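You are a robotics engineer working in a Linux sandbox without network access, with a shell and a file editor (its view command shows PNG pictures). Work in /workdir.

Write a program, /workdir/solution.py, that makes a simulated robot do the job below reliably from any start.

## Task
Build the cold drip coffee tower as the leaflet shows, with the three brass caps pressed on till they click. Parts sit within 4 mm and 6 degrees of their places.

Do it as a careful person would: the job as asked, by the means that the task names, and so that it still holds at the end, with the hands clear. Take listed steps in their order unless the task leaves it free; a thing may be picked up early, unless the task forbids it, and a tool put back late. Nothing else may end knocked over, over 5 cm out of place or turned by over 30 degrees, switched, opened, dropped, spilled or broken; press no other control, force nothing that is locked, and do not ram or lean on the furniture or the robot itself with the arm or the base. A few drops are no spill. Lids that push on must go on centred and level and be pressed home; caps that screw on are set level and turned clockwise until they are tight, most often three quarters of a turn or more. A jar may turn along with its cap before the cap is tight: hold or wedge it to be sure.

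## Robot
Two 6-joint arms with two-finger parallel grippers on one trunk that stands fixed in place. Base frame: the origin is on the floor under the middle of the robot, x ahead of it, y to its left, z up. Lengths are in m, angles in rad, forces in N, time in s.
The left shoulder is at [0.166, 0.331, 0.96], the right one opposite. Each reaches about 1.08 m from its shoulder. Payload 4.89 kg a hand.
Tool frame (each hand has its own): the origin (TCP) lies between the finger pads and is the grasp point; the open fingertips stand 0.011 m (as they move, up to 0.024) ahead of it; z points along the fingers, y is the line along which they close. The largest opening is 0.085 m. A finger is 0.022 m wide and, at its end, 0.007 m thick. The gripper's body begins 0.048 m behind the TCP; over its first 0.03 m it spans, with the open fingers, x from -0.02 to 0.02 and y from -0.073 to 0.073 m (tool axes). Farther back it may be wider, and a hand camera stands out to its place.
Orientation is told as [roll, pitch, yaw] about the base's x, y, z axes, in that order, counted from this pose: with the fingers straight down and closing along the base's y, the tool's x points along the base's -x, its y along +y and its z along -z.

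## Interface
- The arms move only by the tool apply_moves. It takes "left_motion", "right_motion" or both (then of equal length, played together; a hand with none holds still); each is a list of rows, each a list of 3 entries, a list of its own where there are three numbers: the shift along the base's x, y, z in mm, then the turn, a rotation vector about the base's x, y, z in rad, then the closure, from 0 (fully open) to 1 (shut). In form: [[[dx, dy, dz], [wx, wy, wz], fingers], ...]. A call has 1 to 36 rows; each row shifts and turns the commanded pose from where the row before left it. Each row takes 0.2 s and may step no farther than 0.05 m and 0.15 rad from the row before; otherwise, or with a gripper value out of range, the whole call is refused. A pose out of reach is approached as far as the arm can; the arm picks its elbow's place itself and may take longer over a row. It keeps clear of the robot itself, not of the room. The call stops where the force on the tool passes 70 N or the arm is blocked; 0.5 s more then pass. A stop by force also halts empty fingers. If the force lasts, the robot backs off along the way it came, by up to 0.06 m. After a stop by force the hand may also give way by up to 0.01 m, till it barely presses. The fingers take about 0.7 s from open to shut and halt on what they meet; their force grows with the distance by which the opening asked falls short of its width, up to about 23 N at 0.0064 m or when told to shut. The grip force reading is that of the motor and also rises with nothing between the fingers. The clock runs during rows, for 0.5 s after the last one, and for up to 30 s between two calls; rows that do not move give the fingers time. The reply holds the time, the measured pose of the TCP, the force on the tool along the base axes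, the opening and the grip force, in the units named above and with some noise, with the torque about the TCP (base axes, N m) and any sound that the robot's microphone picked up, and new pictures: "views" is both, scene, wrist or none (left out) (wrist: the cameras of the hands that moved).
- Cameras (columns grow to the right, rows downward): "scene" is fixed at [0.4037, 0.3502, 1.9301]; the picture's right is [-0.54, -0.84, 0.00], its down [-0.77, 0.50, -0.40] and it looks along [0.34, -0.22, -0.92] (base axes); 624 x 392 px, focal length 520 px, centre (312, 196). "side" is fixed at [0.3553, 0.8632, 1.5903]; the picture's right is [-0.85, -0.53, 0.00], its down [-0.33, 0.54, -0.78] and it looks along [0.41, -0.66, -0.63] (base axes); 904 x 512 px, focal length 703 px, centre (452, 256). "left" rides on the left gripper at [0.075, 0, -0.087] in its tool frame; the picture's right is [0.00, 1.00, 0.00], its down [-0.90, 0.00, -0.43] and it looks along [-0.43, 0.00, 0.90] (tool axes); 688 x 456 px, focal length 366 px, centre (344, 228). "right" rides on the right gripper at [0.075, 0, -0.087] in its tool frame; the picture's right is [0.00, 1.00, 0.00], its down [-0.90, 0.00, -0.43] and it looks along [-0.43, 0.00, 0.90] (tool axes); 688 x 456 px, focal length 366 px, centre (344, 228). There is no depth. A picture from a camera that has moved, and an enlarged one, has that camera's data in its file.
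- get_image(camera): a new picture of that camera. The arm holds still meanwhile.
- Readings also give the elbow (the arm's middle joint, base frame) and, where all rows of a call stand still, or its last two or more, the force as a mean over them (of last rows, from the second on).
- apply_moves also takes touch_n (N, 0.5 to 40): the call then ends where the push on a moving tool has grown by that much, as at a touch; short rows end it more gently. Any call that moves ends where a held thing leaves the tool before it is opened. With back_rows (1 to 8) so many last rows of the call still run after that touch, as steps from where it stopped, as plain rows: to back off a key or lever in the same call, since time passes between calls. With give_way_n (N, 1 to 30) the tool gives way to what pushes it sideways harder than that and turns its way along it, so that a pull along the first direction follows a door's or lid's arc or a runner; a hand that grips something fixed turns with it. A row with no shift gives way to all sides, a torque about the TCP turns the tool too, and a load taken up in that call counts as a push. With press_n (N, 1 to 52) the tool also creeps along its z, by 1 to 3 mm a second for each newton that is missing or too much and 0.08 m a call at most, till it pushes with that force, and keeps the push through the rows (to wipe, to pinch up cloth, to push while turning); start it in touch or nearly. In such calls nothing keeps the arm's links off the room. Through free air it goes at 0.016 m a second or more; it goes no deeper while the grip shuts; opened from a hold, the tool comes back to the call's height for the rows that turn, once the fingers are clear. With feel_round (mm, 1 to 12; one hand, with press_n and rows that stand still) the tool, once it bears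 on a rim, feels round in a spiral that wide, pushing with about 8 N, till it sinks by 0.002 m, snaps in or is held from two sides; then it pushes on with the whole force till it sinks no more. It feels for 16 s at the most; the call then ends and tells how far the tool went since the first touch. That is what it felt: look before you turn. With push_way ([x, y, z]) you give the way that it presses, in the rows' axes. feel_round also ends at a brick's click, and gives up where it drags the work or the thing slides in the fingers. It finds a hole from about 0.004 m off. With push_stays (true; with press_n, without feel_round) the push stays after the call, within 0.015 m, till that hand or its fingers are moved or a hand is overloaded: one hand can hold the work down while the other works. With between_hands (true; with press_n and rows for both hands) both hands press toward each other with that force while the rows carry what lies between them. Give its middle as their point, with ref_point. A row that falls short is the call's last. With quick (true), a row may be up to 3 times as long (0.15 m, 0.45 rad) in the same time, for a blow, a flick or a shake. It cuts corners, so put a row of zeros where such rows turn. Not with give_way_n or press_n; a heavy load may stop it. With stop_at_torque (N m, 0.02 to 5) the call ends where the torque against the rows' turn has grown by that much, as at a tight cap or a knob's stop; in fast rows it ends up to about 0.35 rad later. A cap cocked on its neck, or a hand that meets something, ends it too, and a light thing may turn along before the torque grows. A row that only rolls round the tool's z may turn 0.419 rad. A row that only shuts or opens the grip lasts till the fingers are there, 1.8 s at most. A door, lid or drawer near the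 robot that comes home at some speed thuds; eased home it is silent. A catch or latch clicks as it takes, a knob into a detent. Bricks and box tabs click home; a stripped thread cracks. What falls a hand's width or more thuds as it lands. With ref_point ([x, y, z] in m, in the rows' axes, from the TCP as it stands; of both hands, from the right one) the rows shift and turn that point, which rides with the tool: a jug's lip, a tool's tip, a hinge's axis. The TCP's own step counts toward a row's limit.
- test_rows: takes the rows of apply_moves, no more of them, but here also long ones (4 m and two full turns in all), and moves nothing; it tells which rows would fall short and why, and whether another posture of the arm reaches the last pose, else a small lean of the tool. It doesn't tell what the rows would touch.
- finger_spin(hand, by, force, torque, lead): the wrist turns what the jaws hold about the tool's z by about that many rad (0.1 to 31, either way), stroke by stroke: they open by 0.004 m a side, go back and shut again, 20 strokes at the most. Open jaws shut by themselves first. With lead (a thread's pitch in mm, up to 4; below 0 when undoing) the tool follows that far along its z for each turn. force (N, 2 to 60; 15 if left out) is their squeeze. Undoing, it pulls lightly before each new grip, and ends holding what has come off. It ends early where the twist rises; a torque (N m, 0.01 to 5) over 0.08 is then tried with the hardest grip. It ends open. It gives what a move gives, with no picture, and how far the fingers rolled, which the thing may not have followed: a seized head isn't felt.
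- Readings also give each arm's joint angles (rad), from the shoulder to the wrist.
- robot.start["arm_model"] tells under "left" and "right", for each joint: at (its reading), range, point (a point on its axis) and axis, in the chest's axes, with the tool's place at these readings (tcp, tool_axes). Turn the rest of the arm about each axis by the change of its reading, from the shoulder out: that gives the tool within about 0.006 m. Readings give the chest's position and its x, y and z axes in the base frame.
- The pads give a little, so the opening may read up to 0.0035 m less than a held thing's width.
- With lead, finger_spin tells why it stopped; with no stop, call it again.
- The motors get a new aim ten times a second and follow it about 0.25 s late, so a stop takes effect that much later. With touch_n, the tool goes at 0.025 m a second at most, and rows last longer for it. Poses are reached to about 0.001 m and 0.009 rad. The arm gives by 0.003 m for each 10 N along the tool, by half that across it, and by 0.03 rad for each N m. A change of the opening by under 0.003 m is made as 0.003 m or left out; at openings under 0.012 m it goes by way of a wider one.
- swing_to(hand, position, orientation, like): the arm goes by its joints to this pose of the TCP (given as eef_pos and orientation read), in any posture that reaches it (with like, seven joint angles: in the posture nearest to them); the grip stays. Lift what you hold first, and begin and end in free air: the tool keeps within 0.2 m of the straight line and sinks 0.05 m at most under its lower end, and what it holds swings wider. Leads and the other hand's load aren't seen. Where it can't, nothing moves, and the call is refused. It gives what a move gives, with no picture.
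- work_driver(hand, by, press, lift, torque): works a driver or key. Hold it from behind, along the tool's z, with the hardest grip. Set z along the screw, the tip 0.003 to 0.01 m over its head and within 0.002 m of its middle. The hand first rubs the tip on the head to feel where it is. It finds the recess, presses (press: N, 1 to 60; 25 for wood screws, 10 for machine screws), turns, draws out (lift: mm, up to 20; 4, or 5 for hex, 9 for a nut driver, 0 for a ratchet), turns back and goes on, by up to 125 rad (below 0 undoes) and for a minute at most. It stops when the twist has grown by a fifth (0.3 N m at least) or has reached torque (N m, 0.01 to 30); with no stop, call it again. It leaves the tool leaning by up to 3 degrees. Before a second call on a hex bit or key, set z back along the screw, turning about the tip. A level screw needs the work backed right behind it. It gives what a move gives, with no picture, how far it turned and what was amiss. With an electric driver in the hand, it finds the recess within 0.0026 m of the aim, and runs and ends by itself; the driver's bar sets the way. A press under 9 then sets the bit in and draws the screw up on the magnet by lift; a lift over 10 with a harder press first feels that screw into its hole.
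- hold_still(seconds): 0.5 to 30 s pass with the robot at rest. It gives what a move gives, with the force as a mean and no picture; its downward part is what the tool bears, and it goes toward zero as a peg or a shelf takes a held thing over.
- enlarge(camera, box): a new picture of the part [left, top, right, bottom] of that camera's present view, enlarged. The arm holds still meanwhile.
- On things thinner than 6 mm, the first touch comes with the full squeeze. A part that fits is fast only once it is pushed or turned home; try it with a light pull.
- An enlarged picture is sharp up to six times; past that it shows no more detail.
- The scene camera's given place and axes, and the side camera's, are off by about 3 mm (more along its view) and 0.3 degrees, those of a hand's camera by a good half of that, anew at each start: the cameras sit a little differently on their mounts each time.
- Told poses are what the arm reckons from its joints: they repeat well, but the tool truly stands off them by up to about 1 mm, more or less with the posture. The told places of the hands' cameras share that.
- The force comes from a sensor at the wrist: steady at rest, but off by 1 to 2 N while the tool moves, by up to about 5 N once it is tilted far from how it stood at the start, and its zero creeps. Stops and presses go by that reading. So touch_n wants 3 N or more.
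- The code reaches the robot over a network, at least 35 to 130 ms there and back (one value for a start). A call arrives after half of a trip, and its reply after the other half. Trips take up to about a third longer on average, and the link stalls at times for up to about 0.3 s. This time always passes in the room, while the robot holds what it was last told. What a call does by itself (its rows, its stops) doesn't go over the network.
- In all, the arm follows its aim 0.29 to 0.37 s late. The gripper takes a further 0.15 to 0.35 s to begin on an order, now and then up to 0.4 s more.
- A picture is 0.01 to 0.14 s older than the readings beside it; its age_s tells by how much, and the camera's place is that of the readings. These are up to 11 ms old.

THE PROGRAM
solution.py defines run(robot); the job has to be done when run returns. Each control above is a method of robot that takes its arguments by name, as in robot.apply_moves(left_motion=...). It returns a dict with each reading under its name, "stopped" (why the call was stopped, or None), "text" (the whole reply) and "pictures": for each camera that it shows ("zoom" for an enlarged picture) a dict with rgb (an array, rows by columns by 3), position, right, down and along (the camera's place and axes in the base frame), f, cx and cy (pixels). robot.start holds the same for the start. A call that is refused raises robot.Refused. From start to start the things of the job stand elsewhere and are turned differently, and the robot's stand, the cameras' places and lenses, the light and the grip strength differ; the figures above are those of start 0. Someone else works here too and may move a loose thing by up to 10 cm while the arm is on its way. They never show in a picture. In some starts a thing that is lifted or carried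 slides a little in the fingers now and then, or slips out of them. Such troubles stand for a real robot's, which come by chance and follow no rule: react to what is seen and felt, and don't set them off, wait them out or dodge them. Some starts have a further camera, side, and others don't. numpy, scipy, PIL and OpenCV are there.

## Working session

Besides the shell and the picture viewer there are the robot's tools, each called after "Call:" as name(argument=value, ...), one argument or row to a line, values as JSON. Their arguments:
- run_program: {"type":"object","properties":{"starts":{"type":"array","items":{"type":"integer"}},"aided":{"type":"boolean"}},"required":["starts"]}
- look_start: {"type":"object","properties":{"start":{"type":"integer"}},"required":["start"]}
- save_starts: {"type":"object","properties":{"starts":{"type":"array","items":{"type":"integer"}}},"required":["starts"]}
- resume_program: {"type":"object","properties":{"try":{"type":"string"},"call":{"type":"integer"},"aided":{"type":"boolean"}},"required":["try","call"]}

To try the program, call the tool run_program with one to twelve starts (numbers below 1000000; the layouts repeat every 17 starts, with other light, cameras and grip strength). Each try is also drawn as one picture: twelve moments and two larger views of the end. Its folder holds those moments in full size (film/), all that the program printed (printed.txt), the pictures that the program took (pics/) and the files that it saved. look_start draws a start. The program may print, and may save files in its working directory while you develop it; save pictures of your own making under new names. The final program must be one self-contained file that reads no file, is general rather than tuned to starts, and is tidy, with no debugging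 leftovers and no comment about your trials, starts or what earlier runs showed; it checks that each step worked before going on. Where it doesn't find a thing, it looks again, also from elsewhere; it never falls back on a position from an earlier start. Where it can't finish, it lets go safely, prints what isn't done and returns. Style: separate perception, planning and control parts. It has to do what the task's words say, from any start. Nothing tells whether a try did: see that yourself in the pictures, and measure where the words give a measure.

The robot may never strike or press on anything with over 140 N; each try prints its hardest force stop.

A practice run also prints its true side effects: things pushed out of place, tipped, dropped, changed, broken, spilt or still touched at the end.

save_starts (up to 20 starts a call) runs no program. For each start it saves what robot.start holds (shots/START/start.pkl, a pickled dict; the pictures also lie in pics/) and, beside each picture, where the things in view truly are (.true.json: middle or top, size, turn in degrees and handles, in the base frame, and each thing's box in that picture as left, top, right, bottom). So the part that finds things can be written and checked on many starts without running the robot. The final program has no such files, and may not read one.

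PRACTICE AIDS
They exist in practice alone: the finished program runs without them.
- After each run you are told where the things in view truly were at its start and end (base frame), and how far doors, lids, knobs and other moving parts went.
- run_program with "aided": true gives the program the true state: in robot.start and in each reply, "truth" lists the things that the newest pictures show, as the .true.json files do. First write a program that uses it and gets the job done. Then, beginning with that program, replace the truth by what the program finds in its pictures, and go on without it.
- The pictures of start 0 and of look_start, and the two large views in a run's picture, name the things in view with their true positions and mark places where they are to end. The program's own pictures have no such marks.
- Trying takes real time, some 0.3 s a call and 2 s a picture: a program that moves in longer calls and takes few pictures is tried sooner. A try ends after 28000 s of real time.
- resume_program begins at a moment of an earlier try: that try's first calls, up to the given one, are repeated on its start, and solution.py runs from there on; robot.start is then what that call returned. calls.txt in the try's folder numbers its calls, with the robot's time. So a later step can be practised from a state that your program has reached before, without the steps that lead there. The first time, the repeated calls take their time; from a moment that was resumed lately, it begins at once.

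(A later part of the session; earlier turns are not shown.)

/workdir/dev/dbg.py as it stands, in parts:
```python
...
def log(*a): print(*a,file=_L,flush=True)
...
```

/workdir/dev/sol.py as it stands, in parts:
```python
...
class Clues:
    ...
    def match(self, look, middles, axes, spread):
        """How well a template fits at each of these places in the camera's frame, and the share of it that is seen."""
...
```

```bash
cd /workdir; sed -n '/STEP long post 1/,/!! #217/p' runs/026_start35/log.txt | cut -c1-220 | grep -v "best\|  look" | tail -90
```

```text
STEP long post 1 #108 t=270 real=352 cpu=53
  plan long post [837.8 590.2 831. ] l38/h101/1.9
      pre c0.84 left21 long post 1 d [-1.3 -1.4  0. ] w0.0 sup 0.81 n 0 lean 0.0 err [ 1.6 -1.2  0. ] tilt 0
      grasp left22 long post 1 d [0.4 0.2 0. ] w0.0 sup 0.77 n 133 lean 0.0 err [ 2. -1.  0.] tilt 0
    shut #114 22.7 29.9
      fit_illusion left22 long post 1 d [ 0.2 -0.1 -0.1] w0.0 sup 0.77 n 134 lean 0.0 err [ 2.2 -1.1 -0.1] tilt 0
      hand left23 long post 1 d [ 0.8  0.3 -0.1] w0.6 sup 0.75 n 104 lean 0.3 err [ 1.7 -0.5 -0.6] tilt 0
  DROP long post 1 row 20 43 [844.2 424.1 893.3] lean 5
    shut #120 22.7 29.8
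  !! #120 harness drop
      verify left24 base 1 d [0.8 0.  0. ] w0.0 sup 0.76 n 264 lean 0.0 err [ 0.8 -0.1  0.5] tilt 0
      sight long post [927.4 428.1 788.5] lean 90 yaw -1 sup 0.63 col 0.75 ov 0.40 err [ 0.4 -0.9  0.5] tilt 90
  SEARCH 126 long post from [844.2 424.1 857.5] looks 2 cpu 11 found [(array([927.4, 428.1, 788.5]), 90)] truth [((0.927, 0.429, 0.788), 90)]
STEP long post 1 #130 t=328 real=423 cpu=71
  plan long post [896.1 589.4 831. ] l38/h101/1.9
      pre c0.81 left27 long post 1 d [ 0.5 -1.   0. ] w0.0 sup 0.85 n 0 lean 0.0 err [ 1.6 -1.6  0. ] tilt 0
      grasp left28 long post 1 d [0.3 0.3 0. ] w0.0 sup 0.82 n 131 lean 0.0 err [ 1.9 -1.3  0. ] tilt 0
    shut #137 22.7 29.9
      fit_illusion left28 long post 1 d [ 0.2 -0.1 -0.1] w0.0 sup 0.83 n 131 lean 0.0 err [ 2.1 -1.4 -0.1] tilt 0
      hand left29 long post 1 d [ 0.4  0.6 -0.2] w0.5 sup 0.83 n 105 lean 0.2 err [ 1.5 -1.1 -0.4] tilt 0
      hand left30 long post 1 d [-0.   0.6 -0.4] w0.4 sup 0.81 n 102 lean 0.4 err [ 2.3 -0.1 -0.4] tilt 1
      fit_bearers left30 long post 3 d [0.4 0.1 0. ] w0.1 sup 0.48 n 614 lean 0.0 err [ 4.2 -0.4  0. ] tilt 0
      fit_bearers left30 base 1 d [ 0.1 -0.3  0. ] w0.0 sup 0.59 n 199 lean 0.0 err [ 1.3 -0.3  0.5] tilt 0
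    #144 t=376 {'touch_n': 5} | stopped in row 19 (left hand): touch {} F [-1.6, -0.4, 0.7] z 861.1
    lowered to -0.4 lateral [0.5 0.3]
      verify left31 long post 1 d [ 0.1 -0.1  0. ] w0.0 sup 0.71 n 203 lean 0.0 err [ 1.3 -0.7  0. ] tilt 0
STEP long post 0 #147 t=381 real=476 cpu=77
  plan long post [927.4 428.1 788.5] l-90/h90/6.1+l38/h101/1.8
      pre c0.70 left32 long post 1 d [-0.7  0.5 -0.1] w0.1 sup 0.54 n 0 lean 90.1 err [-0.3 -0.4  0.4] tilt 90
      grasp left33 long post 1 d [ 0.3 -0.1 -0. ] w0.2 sup 0.61 n 183 lean 90.0 err [-0.1 -0.5  0.4] tilt 90
    shut #153 22.7 30.2
      fit_illusion left33 long post 1 d [-0.  -0.  -0.1] w0.0 sup 0.62 n 183 lean 90.0 err [-0.1 -0.5  0.3] tilt 90
      hand left34 long post 1 d [ 0.1 -0.  -0.4] w0.2 sup 0.63 n 171 lean 89.8 err [-0.2 -0.6  0. ] tilt 90
  DROP long post 0 row 5 53 [893.1 416.5 816.9] lean 92
    shut #159 0.0 21.4
  !! #159 harness drop
      verify left35 base 1 d [-0.  -0.2  0. ] w0.0 sup 0.74 n 219 lean 0.0 err [ 0.8 -0.3  0.5] tilt 0
      sight long post [892.8 414.9 788.8] lean 90 yaw -12 sup 0.70 col 0.79 ov 0.40 err [-0.2 -0.1 -0.2] tilt 90
  SEARCH 165 long post from [893.2 416.6 790.7] looks 2 cpu 10 found [(array([892.8, 414.9, 788.3]), 90)] truth [((0.893, 0.415, 0.789), 90)]
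STEP long post 0 #169 t=438 real=541 cpu=93
  plan long post [892.8 414.9 788.3] l-76/h75/5.5
      pre c0.71 left38 long post 1 d [-0.9  0.2 -0. ] w0.1 sup 0.68 n 0 lean 90.0 err [-1.   0.1 -0.8] tilt 90
      grasp left39 long post 1 d [ 0.1 -0.   0. ] w0.0 sup 0.75 n 178 lean 90.1 err [-0.9  0.1 -0.8] tilt 90
    shut #176 22.7 29.7
      fit_illusion left39 long post 1 d [ 0. -0.  0.] w0.0 sup 0.75 n 178 lean 90.1 err [-0.9  0.1 -0.7] tilt 90
      hand left40 long post 1 d [-0.1 -0.2  0.1] w0.1 sup 0.66 n 163 lean 90.1 err [-0.7  0.3 -0.1] tilt 90
      hand left41 long post 1 d [ 0.  -0.  -0.1] w0.0 sup 0.66 n 162 lean 0.3 err [-0.5 -1.   0.1] tilt 0
      fit_bearers left41 long post 4 d [-1.5 -0.4  0. ] w0.1 sup 0.38 n 547 lean 0.0 err [-0.5 -1.1  0. ] tilt 0
      fit_bearers left41 base 1 d [ 0.1 -0.2  0. ] w0.0 sup 0.30 n 77 lean 0.0 err [-0.7 -1.   0.5] tilt 0
    #183 t=475 {'touch_n': 5} | stopped in row 18 (left hand): touch {} F [4.9, 4.5, -0.4] z 834.7
    lowered to 0.2 lateral [-0.2  0. ]
      verify left42 long post 1 d [-0.3  0.   0. ] w0.0 sup 0.79 n 203 lean 0.0 err [-0.6 -1.2  0. ] tilt 0
STEP lower plate #186 t=480 real=585 cpu=94
  plan plate [750.8 369.3 771. ] l0/h12/1.6
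      verify left43 long post 1 d [1.5 1.  0. ] w0.0 sup 0.77 n 197 lean 0.0 err [ 0.9 -0.2  0. ] tilt 0
      verify left43 long post 1 d [-1.2  0.2  0. ] w0.0 sup 0.80 n 197 lean 0.0 err [ 0.1 -0.5  0. ] tilt 0
      verify left43 long post 1 d [-1.9  0.5  0. ] w0.0 sup 0.76 n 201 lean 0.0 err [ 1.9 -0.1  0. ] tilt 0
      verify left43 carafe 1 d [0.5 0.2 0. ] w0.0 sup 0.60 n 287 lean 0.0 err [ 0.1 -0.1  0. ] tilt 0
      pre c0.93 left44 plate 1 d [-0.2  0.1  0. ] w0.0 sup 0.86 n 0 lean 0.0 err [ 0.6 -0.5  0. ] tilt 0
      grasp left45 plate 1 d [0.  0.1 0. ] w0.0 sup 0.93 n 68 lean 0.0 err [ 0.7 -0.4  0. ] tilt 0
    shut #195 61.199999999999996 29.0
      fit_illusion left45 plate 1 d [-0.1 -0.   0.1] w0.0 sup 0.96 n 68 lean 0.0 err [ 0.6 -0.5  0.1] tilt 0
      hand left46 plate 1 d [-0.1  0.8  0.5] w0.3 sup 0.92 n 52 lean 0.4 err [0.3 0.  0.1] tilt 0
      hand left47 plate 1 d [-0.1  0.7  0.5] w0.2 sup 0.80 n 52 lean 0.3 err [ 0.2 -0.1  0.6] tilt 0
      fit_bearers left47 long post 3 d [ 1.7 -1.4  0. ] w0.1 sup 0.44 n 54 lean 0.0 err [ 2.6 -1.7  0. ] tilt 0
      fit_bearers left47 long post 1 d [0. 0. 0.] w0.0 sup 0.00 n 0 lean 0.0 err [ 2.6 -1.7  0. ] tilt 0
      fit_bearers left47 long post 1 d [-0.1  0.2  0. ] w0.0 sup 0.41 n 54 lean 0.0 err [ 1.9 -1.8  0. ] tilt 0
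      fit_bearers left47 long post 1 d [0. 0. 0.] w0.0 sup 0.00 n 0 lean 0.0 err [ 3.7 -1.4  0. ] tilt 0
    #201 t=515 {'touch_n': 5} | stopped in row 14 (left hand): touch {} F [-0.5, 0.5, -2.4] z 925.7
    lowered to 18.1 lateral [-0.6  0.2]
    #202 t=517 {'touch_n': 10} | stopped in row 5 (left hand): touch {} F [-0.3, 0.4, -0.6] z 922.7
    lowered to 15.1 lateral [0.5 0.5]
      verify left48 plate 1 d [-0.8  2.7  0. ] w0.7 sup 0.34 n 159 lean 0.0 err [-0.2 -2.6 -9. ] tilt 11
STEP chamber #205 t=522 real=633 cpu=96
  plan chamber [ 753.  -266.3  780. ] r30/h81/1.9
      pre c0.49 right16 chamber 1 d [0.1 0.5 0. ] w0.0 sup 0.76 n 0 lean 0.0 err [ 0.  -0.8  0. ] tilt 0
      grasp right17 chamber 1 d [-0.1  0.1  0. ] w0.0 sup 0.79 n 240 lean 0.0 err [-0.  -0.7  0. ] tilt 0
    shut #213 54.8 29.6
      fit_illusion right17 chamber 1 d [ 0.2  0.  -0.2] w0.0 sup 0.79 n 240 lean 0.0 err [ 0.2 -0.7 -0.2] tilt 0
      hand right18 chamber 1 d [-0.1 -0.1 -0.1] w0.1 sup 0.70 n 236 lean 0.2 err [ 0.7 -0.8 -0.4] tilt 0
      SLID right19 chamber 1 d [-30.5 -18.6   8.3] w29.6 sup 0.45 n 234 lean 29.3 err [ 0.   0.4 -0.1] tilt 30
      fit_bearers right19 plate 5 d [0.6 1.2 0. ] w0.0 sup 0.09 n 252 lean 0.0 err [  0.4 -10.4  -8. ] tilt 11
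      fit_bearers right19 plate 1 d [0.1 0.1 0. ] w0.0 sup 0.07 n 116 lean 0.0 err [ -0.1 -11.5  -8. ] tilt 11
  !! #217 the tower isn't where it was
```

```bash
cd /workdir; for d in runs/02[2456]_start*; do awk -v d=$d '/^STEP/{p=($0~/plate/)} p&&/fit_bearers.* 3 d|lowered|verify.*plate|hand.*plate|SLID/{print d, $0}' $d/log.txt; done | grep -v "^.*hand" | cut -c6-170 | sed 's/  */ /g' | head -150
```

```text
022_start14 lowered to -0.5 lateral [-0.1 -0.2]
022_start14 verify left31 plate 1 d [-0.4 -0.5 0. ] w0.1 sup 0.93 n 164 lean 0.0 err [-0.8 -0.2 0. ] tilt 0
022_start14 lowered to -0.4 lateral [-0.4 -0.2]
022_start14 verify left56 plate 1 d [ 0.5 -0.4 0. ] w0.0 sup 0.90 n 172 lean 0.0 err [ 0.1 -0.3 0. ] tilt 0
022_start14 lowered to -0.3 lateral [ 0.1 -0. ]
022_start14 verify left62 plate 1 d [0.3 0.3 0. ] w0.2 sup 0.92 n 134 lean 0.0 err [-0.3 -0.3 0. ] tilt 0
022_start15 lowered to -0.1 lateral [0.4 0.5]
022_start15 verify left31 plate 1 d [0.2 0.1 0. ] w0.1 sup 0.93 n 107 lean 0.0 err [-1.1 -0.2 -0. ] tilt 0
022_start15 lowered to -0.1 lateral [-0.2 -0. ]
022_start15 verify left61 plate 1 d [ 0.2 -0.2 0. ] w0.1 sup 0.97 n 169 lean 0.0 err [-0.4 0. 0. ] tilt 0
022_start15 SLID left65 plate 1 d [ 1.3 -0.9 -0.4] w1.7 sup 0.97 n 70 lean 1.7 err [ 0.3 -0.5 0. ] tilt 2
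022_start15 fit_bearers left66 short post 3 d [-0.4 0.4 0. ] w0.0 sup 0.72 n 83 lean 0.0 err [-0.3 0.1 -0. ] tilt 0
022_start15 lowered to -0.4 lateral [0. 0.3]
022_start15 verify left67 plate 1 d [-0.1 0.4 0. ] w0.0 sup 0.94 n 178 lean 0.0 err [ 0.2 -0.8 0. ] tilt 0
022_start16 lowered to -0.0 lateral [0.3 0.2]
022_start16 verify left31 plate 1 d [ 0.1 -0.9 0. ] w0.0 sup 0.95 n 165 lean 0.0 err [-0.3 -0.3 0. ] tilt 0
022_start16 lowered to -0.2 lateral [-0.8 -0.6]
022_start16 verify left56 plate 1 d [-0.3 -1.8 0. ] w0.0 sup 0.95 n 173 lean 0.0 err [-1.3 -0.1 0. ] tilt 0
022_start16 lowered to -0.2 lateral [-0.5 0.2]
022_start16 verify left62 plate 1 d [ 0.1 -0.8 0. ] w0.0 sup 0.96 n 159 lean 0.0 err [-1.2 -0. 0. ] tilt 0
022_start2 lowered to 0.5 lateral [-0.1 0.1]
022_start2 verify left26 plate 1 d [-0.2 -0.2 0. ] w0.0 sup 0.94 n 163 lean 0.0 err [0.2 0.8 0. ] tilt 0
022_start2 SLID left45 plate 1 d [-0.4 -0.8 0.2] w0.5 sup 0.78 n 54 lean 0.8 err [-0.1 0.5 1. ] tilt 0
022_start2 fit_bearers left46 short post 3 d [0.3 0.9 0. ] w0.0 sup 0.66 n 116 lean 0.0 err [0.2 1.3 0. ] tilt 0
022_start2 lowered to 0.4 lateral [-1.1 0.4]
022_start2 verify left47 plate 1 d [-1.1 -0.3 0. ] w0.0 sup 0.96 n 153 lean 0.0 err [-0.5 1. 0. ] tilt 0
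022_start3 lowered to 26.7 lateral [-0. -0.3]
022_start3 lowered to -0.6 lateral [-0. 0.6]
022_start3 verify left32 plate 1 d [-0.1 0.7 0. ] w0.3 sup 0.95 n 163 lean 0.0 err [0.4 0.6 0. ] tilt 0
022_start3 lowered to 0.0 lateral [0.2 0.2]
022_start3 verify left57 plate 1 d [0.7 0.4 0. ] w0.2 sup 0.97 n 173 lean 0.0 err [0.3 1.1 0. ] tilt 0
022_start3 lowered to -0.2 lateral [-0.5 0.3]
022_start3 verify left63 plate 1 d [0.5 0.4 0. ] w0.1 sup 0.94 n 157 lean 0.0 err [0.9 0. 0. ] tilt 0
022_start5 lowered to 0.2 lateral [0.4 0. ]
022_start5 verify left31 plate 1 d [0.5 0.2 0. ] w0.1 sup 0.95 n 165 lean 0.0 err [ 0.4 -0.5 -0. ] tilt 0
022_start5 SLID left55 plate 1 d [-0.1 -0.8 -5.5] w0.4 sup 0.91 n 55 lean 0.5 err [ 0.6 -0.6 0.6] tilt 1
022_start5 lowered to -0.3 lateral [-0.1 0.3]
022_start5 verify left56 plate 1 d [-0.1 0. 0. ] w0.1 sup 0.96 n 167 lean 0.0 err [ 1. -0.5 0. ] tilt 0
022_start5 SLID left61 plate 1 d [ 1.1 -1. -0.2] w0.6 sup 0.95 n 60 lean 0.5 err [0.4 0.3 0.4] tilt 0
022_start5 lowered to 0.3 lateral [ 0.7 -0.5]
022_start5 verify left62 plate 1 d [-0.1 -0. 0. ] w0.4 sup 0.93 n 148 lean 0.0 err [0.6 0. 0. ] tilt 0
022_start6 lowered to 0.1 lateral [ 0.2 -0.7]
022_start6 verify left26 plate 1 d [ 0.1 -0.5 0. ] w0.1 sup 0.88 n 161 lean 0.0 err [-0. -0.4 -0. ] tilt 0
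022_start6 lowered to -0.0 lateral [-0.9 0.3]
022_start6 verify left46 plate 1 d [-0.9 0.2 0. ] w0.0 sup 0.89 n 192 lean 0.0 err [0.3 0.7 0. ] tilt 0
022_start6 fit_bearers left51 short post 3 d [ 0.4 -0.3 0. ] w0.0 sup 0.43 n 15 lean 0.0 err [ 0.1 -0.8 0. ] tilt 0
022_start6 lowered to 0.1 lateral [0.3 0.4]
022_start6 verify left52 plate 1 d [-0.1 0.2 0. ] w0.3 sup 0.90 n 108 lean 0.0 err [-0.1 0.4 0. ] tilt 0
022_start7 lowered to -0.0 lateral [0.3 0. ]
022_start7 verify right21 plate 1 d [0.1 0.1 0. ] w0.1 sup 0.97 n 164 lean 0.0 err [-0.8 1. 0. ] tilt 0
022_start7 lowered to -0.2 lateral [-0. 0.2]
022_start7 verify left40 plate 1 d [0.3 0. 0. ] w0.1 sup 0.98 n 170 lean 0.0 err [-0.2 0.2 0. ] tilt 0
022_start7 lowered to 26.2 lateral [-0.6 -0.3]
022_start7 lowered to 24.1 lateral [0.4 0.1]
022_start7 lowered to 26.8 lateral [-0.7 -0.1]
022_start7 lowered to 26.7 lateral [-0.4 -0.6]
022_start7 lowered to -0.1 lateral [-1.1 -0.2]
022_start7 verify right49 plate 1 d [-1.9 0.1 0. ] w0.2 sup 0.98 n 116 lean 0.0 err [-1. 1.4 -0. ] tilt 0
025_start0 fit_bearers left48 long post 3 d [-0.5 -0.1 0. ] w0.0 sup 0.64 n 29 lean 0.0 err [ 0.2 0.1 -0. ] tilt 0
025_start0 lowered to 0.2 lateral [0.3 0. ]
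025_start0 verify left49 plate 1 d [ 0.9 -0.1 0. ] w0.2 sup 1.00 n 162 lean 0.0 err [-0.1 -0.4 -0. ] tilt 0
025_start12 fit_bearers left42 long post 3 d [3.8 0.9 0. ] w0.1 sup 0.43 n 54 lean 0.0 err [ 3.4 1.3 -0. ] tilt 0
025_start12 lowered to 27.0 lateral [ 0.1 -0.3]
025_start12 SLID left43 plate 1 d [-0. -0.7 -0.6] w0.7 sup 0.87 n 54 lean 0.7 err [-0.1 0.3 -1.3] tilt 0
025_start12 fit_bearers left43 long post 3 d [-0.6 0.9 0. ] w0.0 sup 0.51 n 29 lean 0.0 err [-1.2 1.2 -0. ] tilt 0
025_start12 lowered to -0.4 lateral [-0.8 1. ]
025_start12 verify left44 plate 1 d [-0.3 0.5 0. ] w0.1 sup 0.92 n 163 lean 0.0 err [-1.4 0.4 -0. ] tilt 0
025_start12 lowered to -0.4 lateral [-0.9 -0.1]
025_start12 verify left78 plate 1 d [-1.2 -0.5 0. ] w0.2 sup 0.90 n 168 lean 0.0 err [-1.2 -0.2 0. ] tilt 0
025_start12 SLID left82 plate 1 d [-0.5 0.8 -0.7] w0.4 sup 0.75 n 68 lean 0.3 err [-0.1 0.2 -0.7] tilt 0
025_start12 fit_bearers left83 short post 3 d [0.2 0.2 0. ] w0.0 sup 0.34 n 15 lean 0.0 err [0. 0.4 0. ] tilt 0
025_start12 lowered to 0.0 lateral [ 0.1 -1. ]
025_start12 verify left84 plate 1 d [-0.1 -0.5 0. ] w0.0 sup 0.86 n 178 lean 0.0 err [-1.2 0.6 0. ] tilt 0
025_start13 fit_bearers left34 long post 3 d [-0. 0.4 0. ] w0.0 sup 0.65 n 26 lean 0.0 err [0.7 0.6 0. ] tilt 0
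025_start13 lowered to -0.4 lateral [ 0.4 -0.3]
025_start13 verify left35 plate 1 d [ 0.4 -0.4 0. ] w0.1 sup 0.97 n 163 lean 0.0 err [-0.2 1.3 0. ] tilt 0
025_start13 lowered to 0.0 lateral [-0.7 0.2]
025_start13 verify left56 plate 1 d [0.3 0.2 0. ] w0.2 sup 0.99 n 155 lean 0.0 err [ 0.3 -0. 0. ] tilt 0
025_start15 fit_bearers left38 long post 3 d [-0.4 -0.4 0. ] w0.0 sup 0.72 n 37 lean 0.0 err [-0.2 -0.7 0. ] tilt 0
025_start15 lowered to -0.2 lateral [-0.3 0.2]
025_start15 verify left39 plate 1 d [0.9 0.3 0. ] w0.1 sup 0.95 n 113 lean 0.0 err [-0.3 -0.9 0. ] tilt 0
025_start15 lowered to -0.4 lateral [0.1 0.4]
025_start15 verify left209 plate 1 d [-0. 0.1 0. ] w0.1 sup 0.95 n 169 lean 0.0 err [ 0.3 -0.6 0. ] tilt 0
025_start15 lowered to -0.3 lateral [-0.2 0.7]
025_start15 verify left215 plate 1 d [-0.2 0.1 0. ] w0.1 sup 0.94 n 191 lean 0.0 err [ 0.2 -0.6 0. ] tilt 0
025_start15 SLID left221 plate 1 d [-0.6 -0.9 -0.5] w0.9 sup 0.95 n 72 lean 1.1 err [ 0.1 -0.9 0.1] tilt 1
025_start15 fit_bearers left221 short post 3 d [0.1 0.4 0. ] w0.0 sup 0.67 n 81 lean 0.0 err [-0.6 -0.4 0. ] tilt 0
025_start15 lowered to -0.2 lateral [ 0.6 -0.1]
025_start15 verify left222 plate 1 d [ 0.4 -0. 0. ] w0.4 sup 0.98 n 178 lean 0.0 err [-0.2 -0.7 0. ] tilt 0
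025_start16 fit_bearers left34 long post 3 d [2. 0.8 0. ] w0.1 sup 0.64 n 55 lean 0.0 err [ 1.1 0.3 -0. ] tilt 0
025_start16 lowered to 0.1 lateral [-0.4 0.1]
025_start16 verify left35 plate 1 d [-1. -0.8 0. ] w0.2 sup 0.98 n 165 lean 0.0 err [-1.1 -0.1 -0. ] tilt 0
025_start16 lowered to -0.0 lateral [-0.6 0.1]
025_start16 verify left71 plate 1 d [-0.9 -0.9 0. ] w0.2 sup 0.89 n 172 lean 0.0 err [-0.8 -0.2 0. ] tilt 0
025_start16 fit_bearers left76 short post 3 d [-0.1 0.2 0. ] w0.0 sup 0.76 n 39 lean 0.0 err [-0.9 -0.4 -0. ] tilt 0
025_start16 lowered to -0.4 lateral [-0.6 0.1]
025_start16 verify left77 plate 1 d [-0.5 -0.7 0. ] w0.1 sup 0.98 n 161 lean 0.0 err [-0.5 0.3 0. ] tilt 0
025_start2 lowered to 0.6 lateral [-0.1 0.1]
025_start2 verify left35 plate 1 d [-0.1 -0.1 0. ] w0.0 sup 0.92 n 162 lean 0.0 err [-0.1 0.6 0. ] tilt 0
025_start2 SLID left65 plate 1 d [1. 0.2 0.8] w0.7 sup 0.89 n 51 lean 0.7 err [-0.5 0.8 -0. ] tilt 0
025_start2 fit_bearers left65 short post 3 d [-0.4 0.5 0. ] w0.0 sup 0.67 n 113 lean 0.0 err [-0.1 1. 0. ] tilt 0
025_start2 lowered to 0.7 lateral [-0.5 0.5]
025_start2 verify left66 plate 1 d [-0.4 0.4 0. ] w0.2 sup 0.93 n 151 lean 0.0 err [-0.4 0.5 0. ] tilt 0
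025_start4 fit_bearers left38 long post 3 d [-1.6 1.1 0. ] w0.1 sup 0.57 n 53 lean 0.0 err [-1.9 1.9 -0. ] tilt 0
025_start4 lowered to -0.4 lateral [ 0.1 -0.2]
025_start4 verify left39 plate 1 d [ 0.5 -1. 0. ] w0.1 sup 0.96 n 166 lean 0.0 err [-1. -0.5 -0. ] tilt 0
025_start4 fit_bearers left78 short post 3 d [-0.3 0.8 0. ] w0.0 sup 0.76 n 87 lean 0.0 err [-0.6 1.4 -0. ] tilt 0
025_start4 lowered to -0.4 lateral [ 0.2 -0.4]
025_start4 verify left79 plate 1 d [-0.1 -0.3 0. ] w0.1 sup 0.99 n 107 lean 0.0 err [-0.2 0.8 -0. ] tilt 0
025_start6 fit_bearers left39 long post 3 d [-4.4 0.8 0. ] w0.1 sup 0.33 n 52 lean 0.0 err [-4.9 1.6 0. ] tilt 0
025_start6 lowered to 32.5 lateral [-0.3 -0.2]
025_start6 fit_bearers left40 long post 3 d [ 0.1 -1. 0. ] w0.1 sup 0.31 n 16 lean 0.0 err [-0.3 -0.1 0. ] tilt 0
025_start6 lowered to 5.1 lateral [-0.8 0.1]
025_start6 lowered to 5.1 lateral [-0.2 -0. ]
025_start6 verify left41 plate 1 d [0.6 0.5 0. ] w0.1 sup 0.90 n 162 lean 0.0 err [-0.5 0.2 0. ] tilt 0
025_start6 lowered to -0.2 lateral [-0.4 0.1]
025_start6 verify left66 plate 1 d [-0.6 0.2 0. ] w0.1 sup 0.89 n 190 lean 0.0 err [-0.4 0.7 0. ] tilt 0
025_start6 fit_bearers left71 short post 3 d [-0.2 0.2 0. ] w0.0 sup 0.30 n 10 lean 0.0 err [-1. -0.5 0. ] tilt 0
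025_start6 lowered to -0.2 lateral [ 0.5 -0.1]
025_start6 verify left72 plate 1 d [ 0.7 -0.2 0. ] w0.0 sup 0.88 n 118 lean 0.0 err [0.2 0.2 0. ] tilt 0
025_start9 fit_bearers left32 long post 3 d [1.1 1.9 0. ] w0.1 sup 0.65 n 55 lean 0.0 err [ 0.8 1.1 -0. ] tilt 0
025_start9 lowered to -0.6 lateral [-0.4 -0.5]
025_start9 verify left33 plate 1 d [-0.4 -0.6 0. ] w0.1 sup 0.90 n 157 lean 0.0 err [-1.1 -0.5 -0. ] tilt 0
025_start9 lowered to 0.0 lateral [-0.2 0.4]
025_start9 verify left54 plate 1 d [-0.6 0.3 0. ] w0.1 sup 0.92 n 173 lean 0.0 err [-0.2 -1. 0. ] tilt 0
025_start9 SLID left59 plate 1 d [ 0.4 -0.9 -0.8] w0.3 sup 0.85 n 67 lean 0.5 err [-0. 0. -0.7] tilt 0
025_start9 fit_bearers left59 short post 3 d [-0.1 0.3 0. ] w0.0 sup 0.56 n 16 lean 0.0 err [ 0.2 -0.5 -0. ] tilt 0
025_start9 lowered to -0.6 lateral [-0.6 0.1]
025_start9 verify left60 plate 1 d [-0.1 -0.2 0. ] w0.1 sup 0.88 n 150 lean 0.0 err [-0.6 -0.8 -0. ] tilt 0
026_start29 lowered to -0.5 lateral [0.6 0. ]
026_start29 verify left32 plate 1 d [-0. -0.2 0. ] w0.3 sup 0.88 n 161 lean 0.0 err [-1.6 -0.7 -0. ] tilt 0
026_start29 lowered to -0.9 lateral [-0.9 0.4]
026_start29 verify left71 plate 1 d [-1.1 0.2 0. ] w0.1 sup 0.86 n 171 lean 0.0 err [-1.6 -1.1 0. ] tilt 0
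026_start29 lowered to -0.5 lateral [-0.8 -0.2]
026_start29 verify left77 plate 1 d [-0.5 0.8 0. ] w0.4 sup 0.80 n 170 lean 0.0 err [-1.4 -0.5 -0. ] tilt 0
026_start30 fit_bearers left37 long post 3 d [-0.8 -0.9 0. ] w0.0 sup 0.57 n 51 lean 0.0 err [-0.2 -0.7 0. ] tilt 0
026_start30 lowered to 0.2 lateral [-0.2 0.1]
026_start30 verify left38 plate 1 d [-0. 0.3 0. ] w0.1 sup 0.96 n 166 lean 0.0 err [-1. -0.3 0. ] tilt 0
026_start30 lowered to 0.2 lateral [-0.8 -0.3]
026_start30 verify left64 plate 1 d [-0.3 -0.6 0. ] w0.2 sup 0.95 n 157 lean 0.0 err [-1. 0.5 0. ] tilt 0
026_start32 fit_bearers left37 long post 3 d [0.2 0.2 0. ] w0.0 sup 0.76 n 42 lean 0.0 err [-0.9 -0.7 0. ] tilt 0
026_start32 lowered to 0.6 lateral [-0.4 -0.4]
026_start32 verify left38 plate 1 d [-0.7 -0. 0. ] w0.1 sup 0.95 n 113 lean 0.0 err [-1. -0.1 0. ] tilt 0
026_start32 lowered to -0.1 lateral [ 0.1 -0.1]
026_start32 verify left59 plate 1 d [ 0.3 -0.6 0. ] w0.1 sup 0.98 n 167 lean 0.0 err [-0.8 -0.5 0. ] tilt 0
026_start32 SLID left63 plate 1 d [-0.6 -1. -0.1] w0.7 sup 0.95 n 73 lean 0.6 err [-0. -0.9 0.5] tilt 1
026_start32 fit_bearers left64 short post 3 d [0. 0.5 0. ] w0.0 sup 0.71 n 81 lean 0.0 err [-0.9 0.3 0. ] tilt 0
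026_start32 lowered to -0.1 lateral [ 0.4 -0.3]
026_start32 verify left65 plate 1 d [-0.1 -0.2 0. ] w0.2 sup 0.97 n 179 lean 0.0 err [-1. -0.2 0. ] tilt 0
026_start33 lowered to 0.3 lateral [ 0.4 -0.1]
```

```bash
cd /workdir; for d in runs/02[2456]_start*; do awk -v d=$d '/^STEP/{p=($0~/lower plate/)} p&&/fit_bearers.* [45] d|lowered/{print d, $0}' $d/log.txt; done | cut -c6-170 | sed 's/  */ /g' | grep -A1 fit_bearers | grep -v '^--' | head -80; python - <<'EOF'
import glob,re,collections,numpy as np
S=collections.defaultdict(list)
for f in sorted(glob.glob('/workdir/runs/02[0-6]_start*/log.txt')):
    prev=''
    for l in open(f):
        m=re.match(r'\s+verify \w+ (.+?) 1 d .* sup ([\d.]+) n (\d+)',l)
        if m and ('lowered' in prev or 'touch_n' in prev): S[m[1]].append((float(m[2]),int(m[3]),f.split('/')[3]))
        prev=l
for k,v in S.items():
    v.sort(); print(k,len(v),'median %.2f'%np.median([a for a,_,_ in v]),[(a,n,f[:3]+'_'+f[9:]) for a,n,f in v[:7]])
EOF
```

```text
022_start14 fit_bearers left30 long post 4 d [0.2 0.1 0. ] w0.0 sup 0.82 n 55 lean 0.0 err [0.5 0.3 0. ] tilt 0
022_start14 lowered to -0.5 lateral [-0.1 -0.2]
022_start15 fit_bearers left30 long post 4 d [-0.1 0.2 0. ] w0.0 sup 0.53 n 32 lean 0.0 err [-0.4 -1. -0. ] tilt 0
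022_start15 lowered to -0.1 lateral [0.4 0.5]
022_start16 fit_bearers left30 long post 4 d [0.5 2. 0. ] w0.0 sup 0.48 n 52 lean 0.0 err [0.1 2.1 0. ] tilt 0
022_start16 lowered to -0.0 lateral [0.3 0.2]
022_start2 fit_bearers left25 long post 4 d [ 1.2 -0.4 0. ] w0.0 sup 0.73 n 54 lean 0.0 err [1.5 0.5 0. ] tilt 0
022_start2 lowered to 0.5 lateral [-0.1 0.1]
022_start3 fit_bearers left30 long post 4 d [1.3 1.1 0. ] w0.0 sup 0.64 n 54 lean 0.0 err [2.3 2. 0. ] tilt 0
022_start3 lowered to 26.7 lateral [-0. -0.3]
022_start3 fit_bearers left31 long post 4 d [-0.9 -0.4 0. ] w0.0 sup 0.61 n 19 lean 0.0 err [0.2 0.3 0. ] tilt 0
022_start3 lowered to -0.6 lateral [-0. 0.6]
022_start5 fit_bearers left30 long post 4 d [-0.6 -0.7 0. ] w0.1 sup 0.83 n 59 lean 0.0 err [ 0.5 -0.2 -0. ] tilt 0
022_start5 lowered to 0.2 lateral [0.4 0. ]
022_start6 fit_bearers left25 long post 4 d [ 0.1 -0.3 0. ] w0.0 sup 0.87 n 53 lean 0.0 err [-0.4 -0.1 -0. ] tilt 0
022_start6 lowered to 0.1 lateral [ 0.2 -0.7]
022_start7 fit_bearers right20 long post 4 d [-0.2 -0.1 0. ] w0.1 sup 0.82 n 56 lean 0.0 err [-1.2 1. 0. ] tilt 0
022_start7 lowered to -0.0 lateral [0.3 0. ]
025_start2 fit_bearers left34 long post 4 d [-0. -1.1 0. ] w0.0 sup 0.79 n 39 lean 0.0 err [0.4 0.8 0. ] tilt 0
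025_start2 lowered to 0.6 lateral [-0.1 0.1]
026_start29 fit_bearers left31 long post 4 d [ 0.2 -0. 0. ] w0.0 sup 0.40 n 19 lean 0.0 err [-1. -1.7 -0. ] tilt 0
026_start29 lowered to -0.5 lateral [0.6 0. ]
026_start33 fit_bearers left57 long post 4 d [-0.1 0.2 0. ] w0.0 sup 0.50 n 30 lean 0.0 err [ 0.2 0.2 -0. ] tilt 0
026_start33 lowered to 0.3 lateral [ 0.4 -0.1]
026_start34 fit_bearers left45 long post 4 d [3.2 0.5 0. ] w0.1 sup 0.34 n 54 lean 0.0 err [2. 0.9 0. ] tilt 0
026_start34 lowered to 26.5 lateral [-0.5 -0.2]
026_start34 fit_bearers left46 long post 4 d [ 0.8 -0.5 0. ] w0.0 sup 0.37 n 16 lean 0.0 err [-0.5 -0.2 0. ] tilt 0
026_start34 lowered to -0.6 lateral [-0.6 0.1]
026_start36 fit_bearers left30 long post 4 d [ 0.1 -0.3 0. ] w0.1 sup 0.89 n 63 lean 0.0 err [-0.2 0.1 0. ] tilt 0
026_start36 lowered to -0.1 lateral [ 0.1 -0.3]
carafe 48 median 0.62 [(0.36, 285, '026_30'), (0.37, 290, '026_36'), (0.48, 277, '023_24'), (0.49, 266, '026_34'), (0.49, 277, '025_12'), (0.5, 277, '022_2'), (0.52, 277, '022_6')]
funnel 40 median 0.69 [(0.64, 209, '025_8'), (0.65, 208, '022_16'), (0.65, 208, '026_33'), (0.65, 223, '021_10'), (0.65, 223, '023_24'), (0.67, 208, '021_1'), (0.67, 208, '022_3')]
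cap 146 median 0.72 [(0.0, 0, '020_13'), (0.0, 0, '026_30'), (0.36, 93, '023_19'), (0.45, 54, '022_14'), (0.45, 68, '021_10'), (0.48, 67, '025_2'), (0.48, 69, '021_10')]
long post 150 median 0.80 [(0.59, 170, '026_34'), (0.66, 175, '026_33'), (0.66, 202, '021_12'), (0.68, 204, '026_29'), (0.69, 201, '023_24'), (0.69, 203, '022_6'), (0.69, 204, '026_29')]
plate 121 median 0.95 [(0.34, 159, '026_35'), (0.8, 170, '026_29'), (0.83, 177, '021_12'), (0.83, 194, '021_5'), (0.84, 195, '021_5'), (0.85, 149, '023_26'), (0.85, 169, '026_34')]
chamber 53 median 0.76 [(0.08, 248, '026_36'), (0.22, 182, '026_29'), (0.54, 207, '025_15'), (0.58, 144, '023_19'), (0.63, 217, '026_34'), (0.64, 217, '025_2'), (0.66, 217, '022_2')]
sieve 45 median 0.86 [(0.07, 201, '026_29'), (0.79, 159, '025_13'), (0.8, 180, '026_34'), (0.8, 181, '022_2'), (0.81, 171, '022_14'), (0.81, 179, '021_11'), (0.81, 179, '023_19')]
spreader 42 median 0.79 [(0.01, 169, '026_33'), (0.63, 122, '022_5'), (0.65, 122, '021_5'), (0.71, 121, '023_17'), (0.71, 123, '023_26'), (0.73, 121, '021_12'), (0.73, 121, '023_24')]
short post 131 median 0.75 [(0.54, 200, '021_12'), (0.59, 200, '021_12'), (0.59, 200, '025_12'), (0.59, 201, '026_29'), (0.6, 200, '022_6'), (0.62, 202, '026_29'), (0.64, 185, '026_29')]
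globe 37 median 0.64 [(0.56, 324, '021_12'), (0.56, 326, '026_29'), (0.57, 324, '021_11'), (0.57, 324, '023_21'), (0.58, 325, '023_26'), (0.59, 309, '022_15'), (0.59, 323, '021_1')]
stopper 37 median 0.72 [(0.09, 171, '026_34'), (0.66, 143, '022_2'), (0.66, 143, '023_24'), (0.66, 143, '025_6'), (0.67, 143, '022_6'), (0.67, 143, '026_34'), (0.68, 143, '021_10')]
needle 33 median 0.88 [(0.82, 98, '021_9'), (0.83, 112, '025_6'), (0.85, 94, '025_6'), (0.85, 99, '023_24'), (0.85, 100, '023_22'), (0.86, 62, '026_36'), (0.86, 89, '020_13')]
```

```bash
cd /workdir; for s in 30 34 36; do sed -n '/SEARCH.*carafe/,/STEP funnel/p' runs/026_start$s/log.txt | cut -c1-200 | grep -v "best\|  look"; grep "verify.*carafe" runs/026_start$s/log.txt | tail -1; done
```

```text
  SEARCH 36 carafe from [ 803.1 -117.8  815.8] looks 2 cpu 11 found [(array([ 763.1, -203.9,  775.6]), 90)] truth [((0.763, -0.205, 0.776), 90)]
STEP carafe #41 t=100 real=141 cpu=27
  plan carafe [ 763.1 -203.9  775.6] r45/h83/2.2
      pre c0.70 right8 carafe 1 d [ 0.2  0.2 -0.1] w0.2 sup 0.71 n 0 lean 89.9 err [ 0.4  1.4 -0.5] tilt 90
      grasp right9 carafe 1 d [-0.1  0.  -0. ] w0.1 sup 0.47 n 294 lean 90.0 err [ 0.3  1.4 -0.5] tilt 90
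    shut #48 54.5 28.6
      fit_illusion right9 carafe 1 d [ 0.   0.1 -0.1] w0.0 sup 0.47 n 294 lean 90.0 err [ 0.3  1.4 -0.6] tilt 90
      hand right10 carafe 1 d [-0.1  0.1 -0.1] w0.0 sup 0.33 n 280 lean 90.0 err [ 1.3  0.5 -0.5] tilt 90
      SLID right11 carafe 1 d [ 9.6  3.7 -1.8] w1.2 sup 0.44 n 281 lean 1.3 err [ 9.7  4.4 -2.1] tilt 1
      fit_bearers right11 base 1 d [1.1 0.7 0. ] w0.0 sup 0.51 n 182 lean 0.0 err [0.8 0.9 0.5] tilt 0
      fit_bearers right11 base 1 d [0.1 0.  0. ] w0.0 sup 0.51 n 182 lean 0.0 err [0.9 0.9 0.5] tilt 0
    #55 t=140 {'touch_n': 5} | stopped in row 12 (right hand): touch {} F [2.3, 0.1, 2.0] z 847.1
    lowered to 1.3 lateral [ 0.5 -0.3]
      verify right12 carafe 1 d [-0.3 -0.1  0. ] w0.0 sup 0.36 n 285 lean 0.0 err [ 6.6  3.8 -2. ] tilt 4
STEP funnel #58 t=145 real=194 cpu=29
      verify left33 carafe 1 d [-3.1 -1.9  0. ] w0.0 sup 0.51 n 289 lean 0.0 err [ 3.5  1.9 -2. ] tilt 4
  SEARCH 36 carafe from [796.7  13.6 815.8] looks 2 cpu 11 found [(array([802.4,  14.1, 798.7]), 0)] truth [((0.804, 0.016, 0.804), 5)]
STEP carafe #43 t=110 real=148 cpu=26
  plan carafe [802.4  14.1 798.7] l22/h86/1.7
      pre c0.28 left10 carafe 1 d [ 1.6 -0.4  0. ] w0.0 sup 0.48 n 0 lean 0.0 err [-0.  -2.3 -5.3] tilt 5
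      grasp left11 carafe 1 d [ 0.3 -0.8  0. ] w0.0 sup 0.28 n 261 lean 0.0 err [ 0.3 -3.1 -5.3] tilt 5
    shut #51 53.1 31.9
      fit_illusion left11 carafe 1 d [-0.9  0.3  0.9] w0.0 sup 0.30 n 261 lean 0.0 err [-0.7 -2.8 -4.4] tilt 5
      hand left12 carafe 1 d [ 0.   0.  -0.1] w0.3 sup 0.37 n 264 lean 0.4 err [ 0.7 -1.4 -2.7] tilt 2
      hand left13 carafe 1 d [0.6 0.  0.1] w0.5 sup 0.31 n 262 lean 0.6 err [ 0.7 -1.4 -2.7] tilt 3
      fit_bearers left13 base 1 d [-1.  -0.1  0. ] w0.0 sup 0.62 n 247 lean 0.0 err [-0.9  0.5  0.5] tilt 0
      fit_bearers left13 base 1 d [-0.  0.  0.] w0.0 sup 0.61 n 247 lean 0.0 err [-0.9  0.5  0.5] tilt 0
    #57 t=145 {'touch_n': 5} | stopped in row 15 (left hand): touch {} F [0.6, -1.1, 0.9] z 843.3
    lowered to -2.2 lateral [-0.2  0.1]
      verify left14 carafe 1 d [-3.   2.1  0. ] w0.0 sup 0.49 n 266 lean 0.0 err [-0.9 -0.4  0. ] tilt 0
STEP funnel #60 t=150 real=192 cpu=27
      verify left41 carafe 1 d [ 0.  -0.9  0. ] w0.0 sup 0.56 n 91 lean 0.0 err [-0.9 -1.3  0. ] tilt 0
  SEARCH 38 carafe from [791.5 -92.8 800.9] looks 2 cpu 11 found [(array([ 787. , -182.2,  775.2]), 90)] truth [((0.787, -0.183, 0.776), 90)]
STEP carafe #42 t=90 real=142 cpu=29
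  plan carafe [ 787.  -182.2  775.2] r52/h34/3.5
      pre c0.81 right13 carafe 1 d [ 0.2  0.6 -0.1] w0.8 sup 0.49 n 0 lean 90.5 err [ 0.2  1.4 -0.8] tilt 90
      grasp right14 carafe 1 d [ 0.5 -0.4  0. ] w0.1 sup 0.44 n 167 lean 90.5 err [ 0.7  1.  -0.8] tilt 90
    shut #48 71.49999999999999 27.1
      fit_illusion right14 carafe 1 d [-0.1  0.   0.1] w0.0 sup 0.45 n 167 lean 90.5 err [ 0.6  1.  -0.7] tilt 90
      hand right15 carafe 1 d [ 0.1  0.  -0. ] w0.1 sup 0.54 n 166 lean 90.6 err [ 0.8  0.5 -1.2] tilt 90
      hand right16 carafe 1 d [ 0.1 -0.  -0.1] w0.1 sup 0.52 n 166 lean 0.3 err [ 0.6  1.1 -0.5] tilt 1
      fit_bearers right16 base 1 d [0.1 0.6 0. ] w0.0 sup 0.61 n 257 lean 0.0 err [-0.7  0.2  0.5] tilt 0
      fit_bearers right16 base 1 d [0. 0. 0.] w0.0 sup 0.61 n 257 lean 0.0 err [-0.7  0.2  0.5] tilt 0
    #55 t=128 {'touch_n': 5} | stopped in row 13 (right hand): touch {} F [2.6, -0.8, -1.9] z 793.6
    lowered to -0.2 lateral [0.5 1. ]
      verify right17 carafe 1 d [-0.1  0.4  0. ] w0.0 sup 0.37 n 290 lean 0.0 err [ 0.1 -0.4  0. ] tilt 0
STEP funnel #58 t=132 real=192 cpu=32
      verify left26 carafe 1 d [-0.2  0.1  0. ] w0.0 sup 0.60 n 92 lean 0.0 err [-0.  -0.4  0. ] tilt 0
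```

```bash
cd /workdir; sed -n '/GIVEUP chamber/,/STEP short post/p' runs/026_start32/log.txt | cut -c1-200 | head; grep -n "thud\|heard" runs/026_start32/log.txt | cut -c1-200; sed -n '/SEARCH 442/,$p' runs/026_start32/log.txt | cut -c1-200 | head -30
```

```text
  GIVEUP chamber no way
STEP short post 1 #179 t=488 real=592 cpu=85
121:    #165 t=442 {} |  {'heard': 'thud'} F [-0.8, 0.8, -0.4] z 1038.5
212:    #272 t=725 {} |  {'heard': 'thud'} F [-0.7, -0.1, -0.3] z 878.2
235:    #303 t=826 {'touch_n': 18} | stopped in row 22 (right hand): touch {'heard': 'snap'} F [-1.0, 3.0, 2.6] z 1043.3
260:    #336 t=913 {'touch_n': 18} | stopped in row 25 (right hand): touch {'heard': 'snap'} F [-0.5, 2.4, 1.0] z 1044.9
274:    #355 t=965 {'touch_n': 18} | stopped in row 18 (right hand): touch {'heard': 'snap'} F [-1.1, 2.0, 0.1] z 1038.8
284:    #370 t=994 {} |  {'heard': 'thud'} F [0.0, 1.0, -0.2] z 967.0
  SEARCH 442 needle from [ 977.4 -336.1  863.8] looks 2 cpu 7 found [(array([1022. , -453. ,  746.5]), 86)] truth []
STEP needle #448 t=1209 real=1578 cpu=141
  plan needle [1022.  -453.   746.5] r90/h60/9.3+l-68/h122/5.5
      pre c0.83 right50 needle 1 d [1.1 0.7 0. ] w0.7 sup 0.81 n 0 lean 85.2 
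      grasp right51 needle 1 d [-0.7 -0.8 -0. ] w0.2 sup 0.78 n 79 lean 85.2 
    shut #455 5.8999999999999995 31.5
      fit_illusion right51 needle 1 d [ 0.  -0.1  0.1] w0.0 sup 0.80 n 79 lean 85.2 
      hand right52 needle 1 d [0.  0.1 0. ] w0.1 sup 0.74 n 43 lean 84.9 
  !! #457 no free way for the right hand
  !! #458 no free way for the right hand
  !! #459 no free way for the right hand
  !! #460 no free way for the right hand
  !! #461 no free way for the right hand
  !! #462 no free way for the right hand
  !! #463 no free way for the right hand
  !! #464 no free way for the right hand
  GIVEUP needle too many setbacks
  !! #465 no free way for the right hand
  !! #466 no free way for the right hand
  !! #467 no free way for the right hand
  !! #468 no free way for the right hand
  !! #469 no free way for the right hand
  !! #470 no free way for the right hand
  !! #471 no free way for the right hand
  !! #472 no free way for the right hand
  !! #473 no free way for the right hand
  GIVEUP None too many setbacks
  !! #474 no free way for the right hand
END #476 t=1555 real=2320 cpu=429
```

```bash
cd /workdir; cat dev/worlds.py dev/rp.py | head -60; sed -n '/SEARCH 472/,$p' runs/026_start30/log.txt | cut -c1-200 | head -14; sed -n 455,460p runs/026_start32/calls.txt | cut -c1-300; ls runs/026_start32/ | tr '\n' ' '
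```

```text
from data import *
EXTRA={4:[(0.778,-0.148)],6:[(1.011,-0.088)],8:[(0.817,-0.166)],12:[(0.856,-0.245)],16:[(0.811,-0.056),(0.875,-0.056)]}
def world(s):
    w=World(); w.things=[Thing(k,p) for k,p in pickle.load(open(f'/workdir/dev/world{s}.pkl','rb'))]
    for k in list(w.missing()):
        if k=='cap':
            for xy in EXTRA.get(s,[]): w.things.append(Thing('cap',upright((*xy,0.74),s*1.3)@rest_pose('cap',90)))
        else: w.things+=[t for t in truth(s) if t.kind==k][:1]
    return w
"""helpers to replay a run offline"""
from data import *; from viz import draw
import os
def picfile(run,name):
    import re; c,k=re.match(r'([a-z]+)(\d+)',name).groups()
    fs=sorted(glob.glob(f'/workdir/runs/{run}/pics/*_{c}.png'),key=lambda f:int(os.path.basename(f).split('_')[0])); fs=[f for f in fs if not os.path.basename(f).startswith('000_')]
    return fs[int(k)-1]
def state(run,n):
    s=pickle.load(open(f'/workdir/runs/{run}/state{n:03d}.pkl','rb')); w=World(); w.things=[Thing(*t) for t in s['things']]
    return w,{k:w.things[i] for k,i in s['built'].items()},s
def recs(run): return pickle.load(open(f'/workdir/runs/{run}/recs.pkl','rb'))
def view_of(run,r): return View(load(picfile(run,r['name'])),r['camera'],r['blockers'],r['grey'])
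def things(l): return [Thing(*t) for t in l]
def show(run,names,out='/tmp/o.png',cols=3,scale=0.7):
    from mont import mont; mont([picfile(run,n) for n in names],out,cols,scale,1.3)
def run_survey(run):
    f=sorted(glob.glob(f'/workdir/runs/{run}/state*.pkl'))[0]; s=pickle.load(open(f,'rb')); V=[]
    for h in HANDS:
        for k in range(2,6):
            p=load(picfile(run,f'{h}{k}')); cam=told_camera(p); T=cam@inverse(CAMERA_MOUNT)
            V.append(View(p,T@s['mounts'][h],placed_balls(T[None],hand_balls(0.0852))[0][:-3],s['greys'][h]))
    return V,things(s['things'])
  SEARCH 472 stopper from [ 925.8 -151.8  815.4] looks 2 cpu 11 found [(array([940.3,  -9.4, 749.5]), 0)] truth [((0.94, -0.009, 0.749), 0)]
STEP stopper #478 t=1286 real=1759 cpu=215
  plan stopper [940.3  -9.4 749.5] r-36/h31/8.5
  !! #480 no free way for the right hand
STEP stopper #480 t=1311 real=1800 cpu=234
  plan stopper [940.3  -9.4 749.5] r-36/h31/8.5
  !! #480 no free way for the right hand
STEP stopper #480 t=1311 real=1825 cpu=253
  plan stopper [940.3  -9.4 749.5] r-36/h31/8.5
  !! #480 no free way for the right hand
STEP stopper #480 t=1311 real=1845 cpu=272
  plan stopper [940.3  -9.4 749.5] r-36/h31/8.5
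  !! #480 no free way for the right hand
STEP stopper #480 t=1311 real=1873 cpu=291
455 1233.9 s apply_moves
456 1235.7 s apply_moves
457 1236.6 s apply_moves
458 1252.9 s apply_moves
459 1270.4 s apply_moves
460 1286.7 s apply_moves
calls.txt film film.png log.txt noway085.pkl noway179.pkl pics printed.txt recs.pkl search036.pkl search079.pkl search173.pkl search280.pkl search377.pkl search442.pkl solution.py state016.pkl state041.pkl state058.pkl state085.pkl state103.pkl state118.pkl state134.pkl state153.pkl state179.pkl state197.pkl state212.pkl state227.pkl state243.pkl state260.pkl state287.pkl state306.pkl state322.pkl state339.pkl state358.pkl state383.pkl state387.pkl state405.pkl state421.pkl state448.pkl 
```

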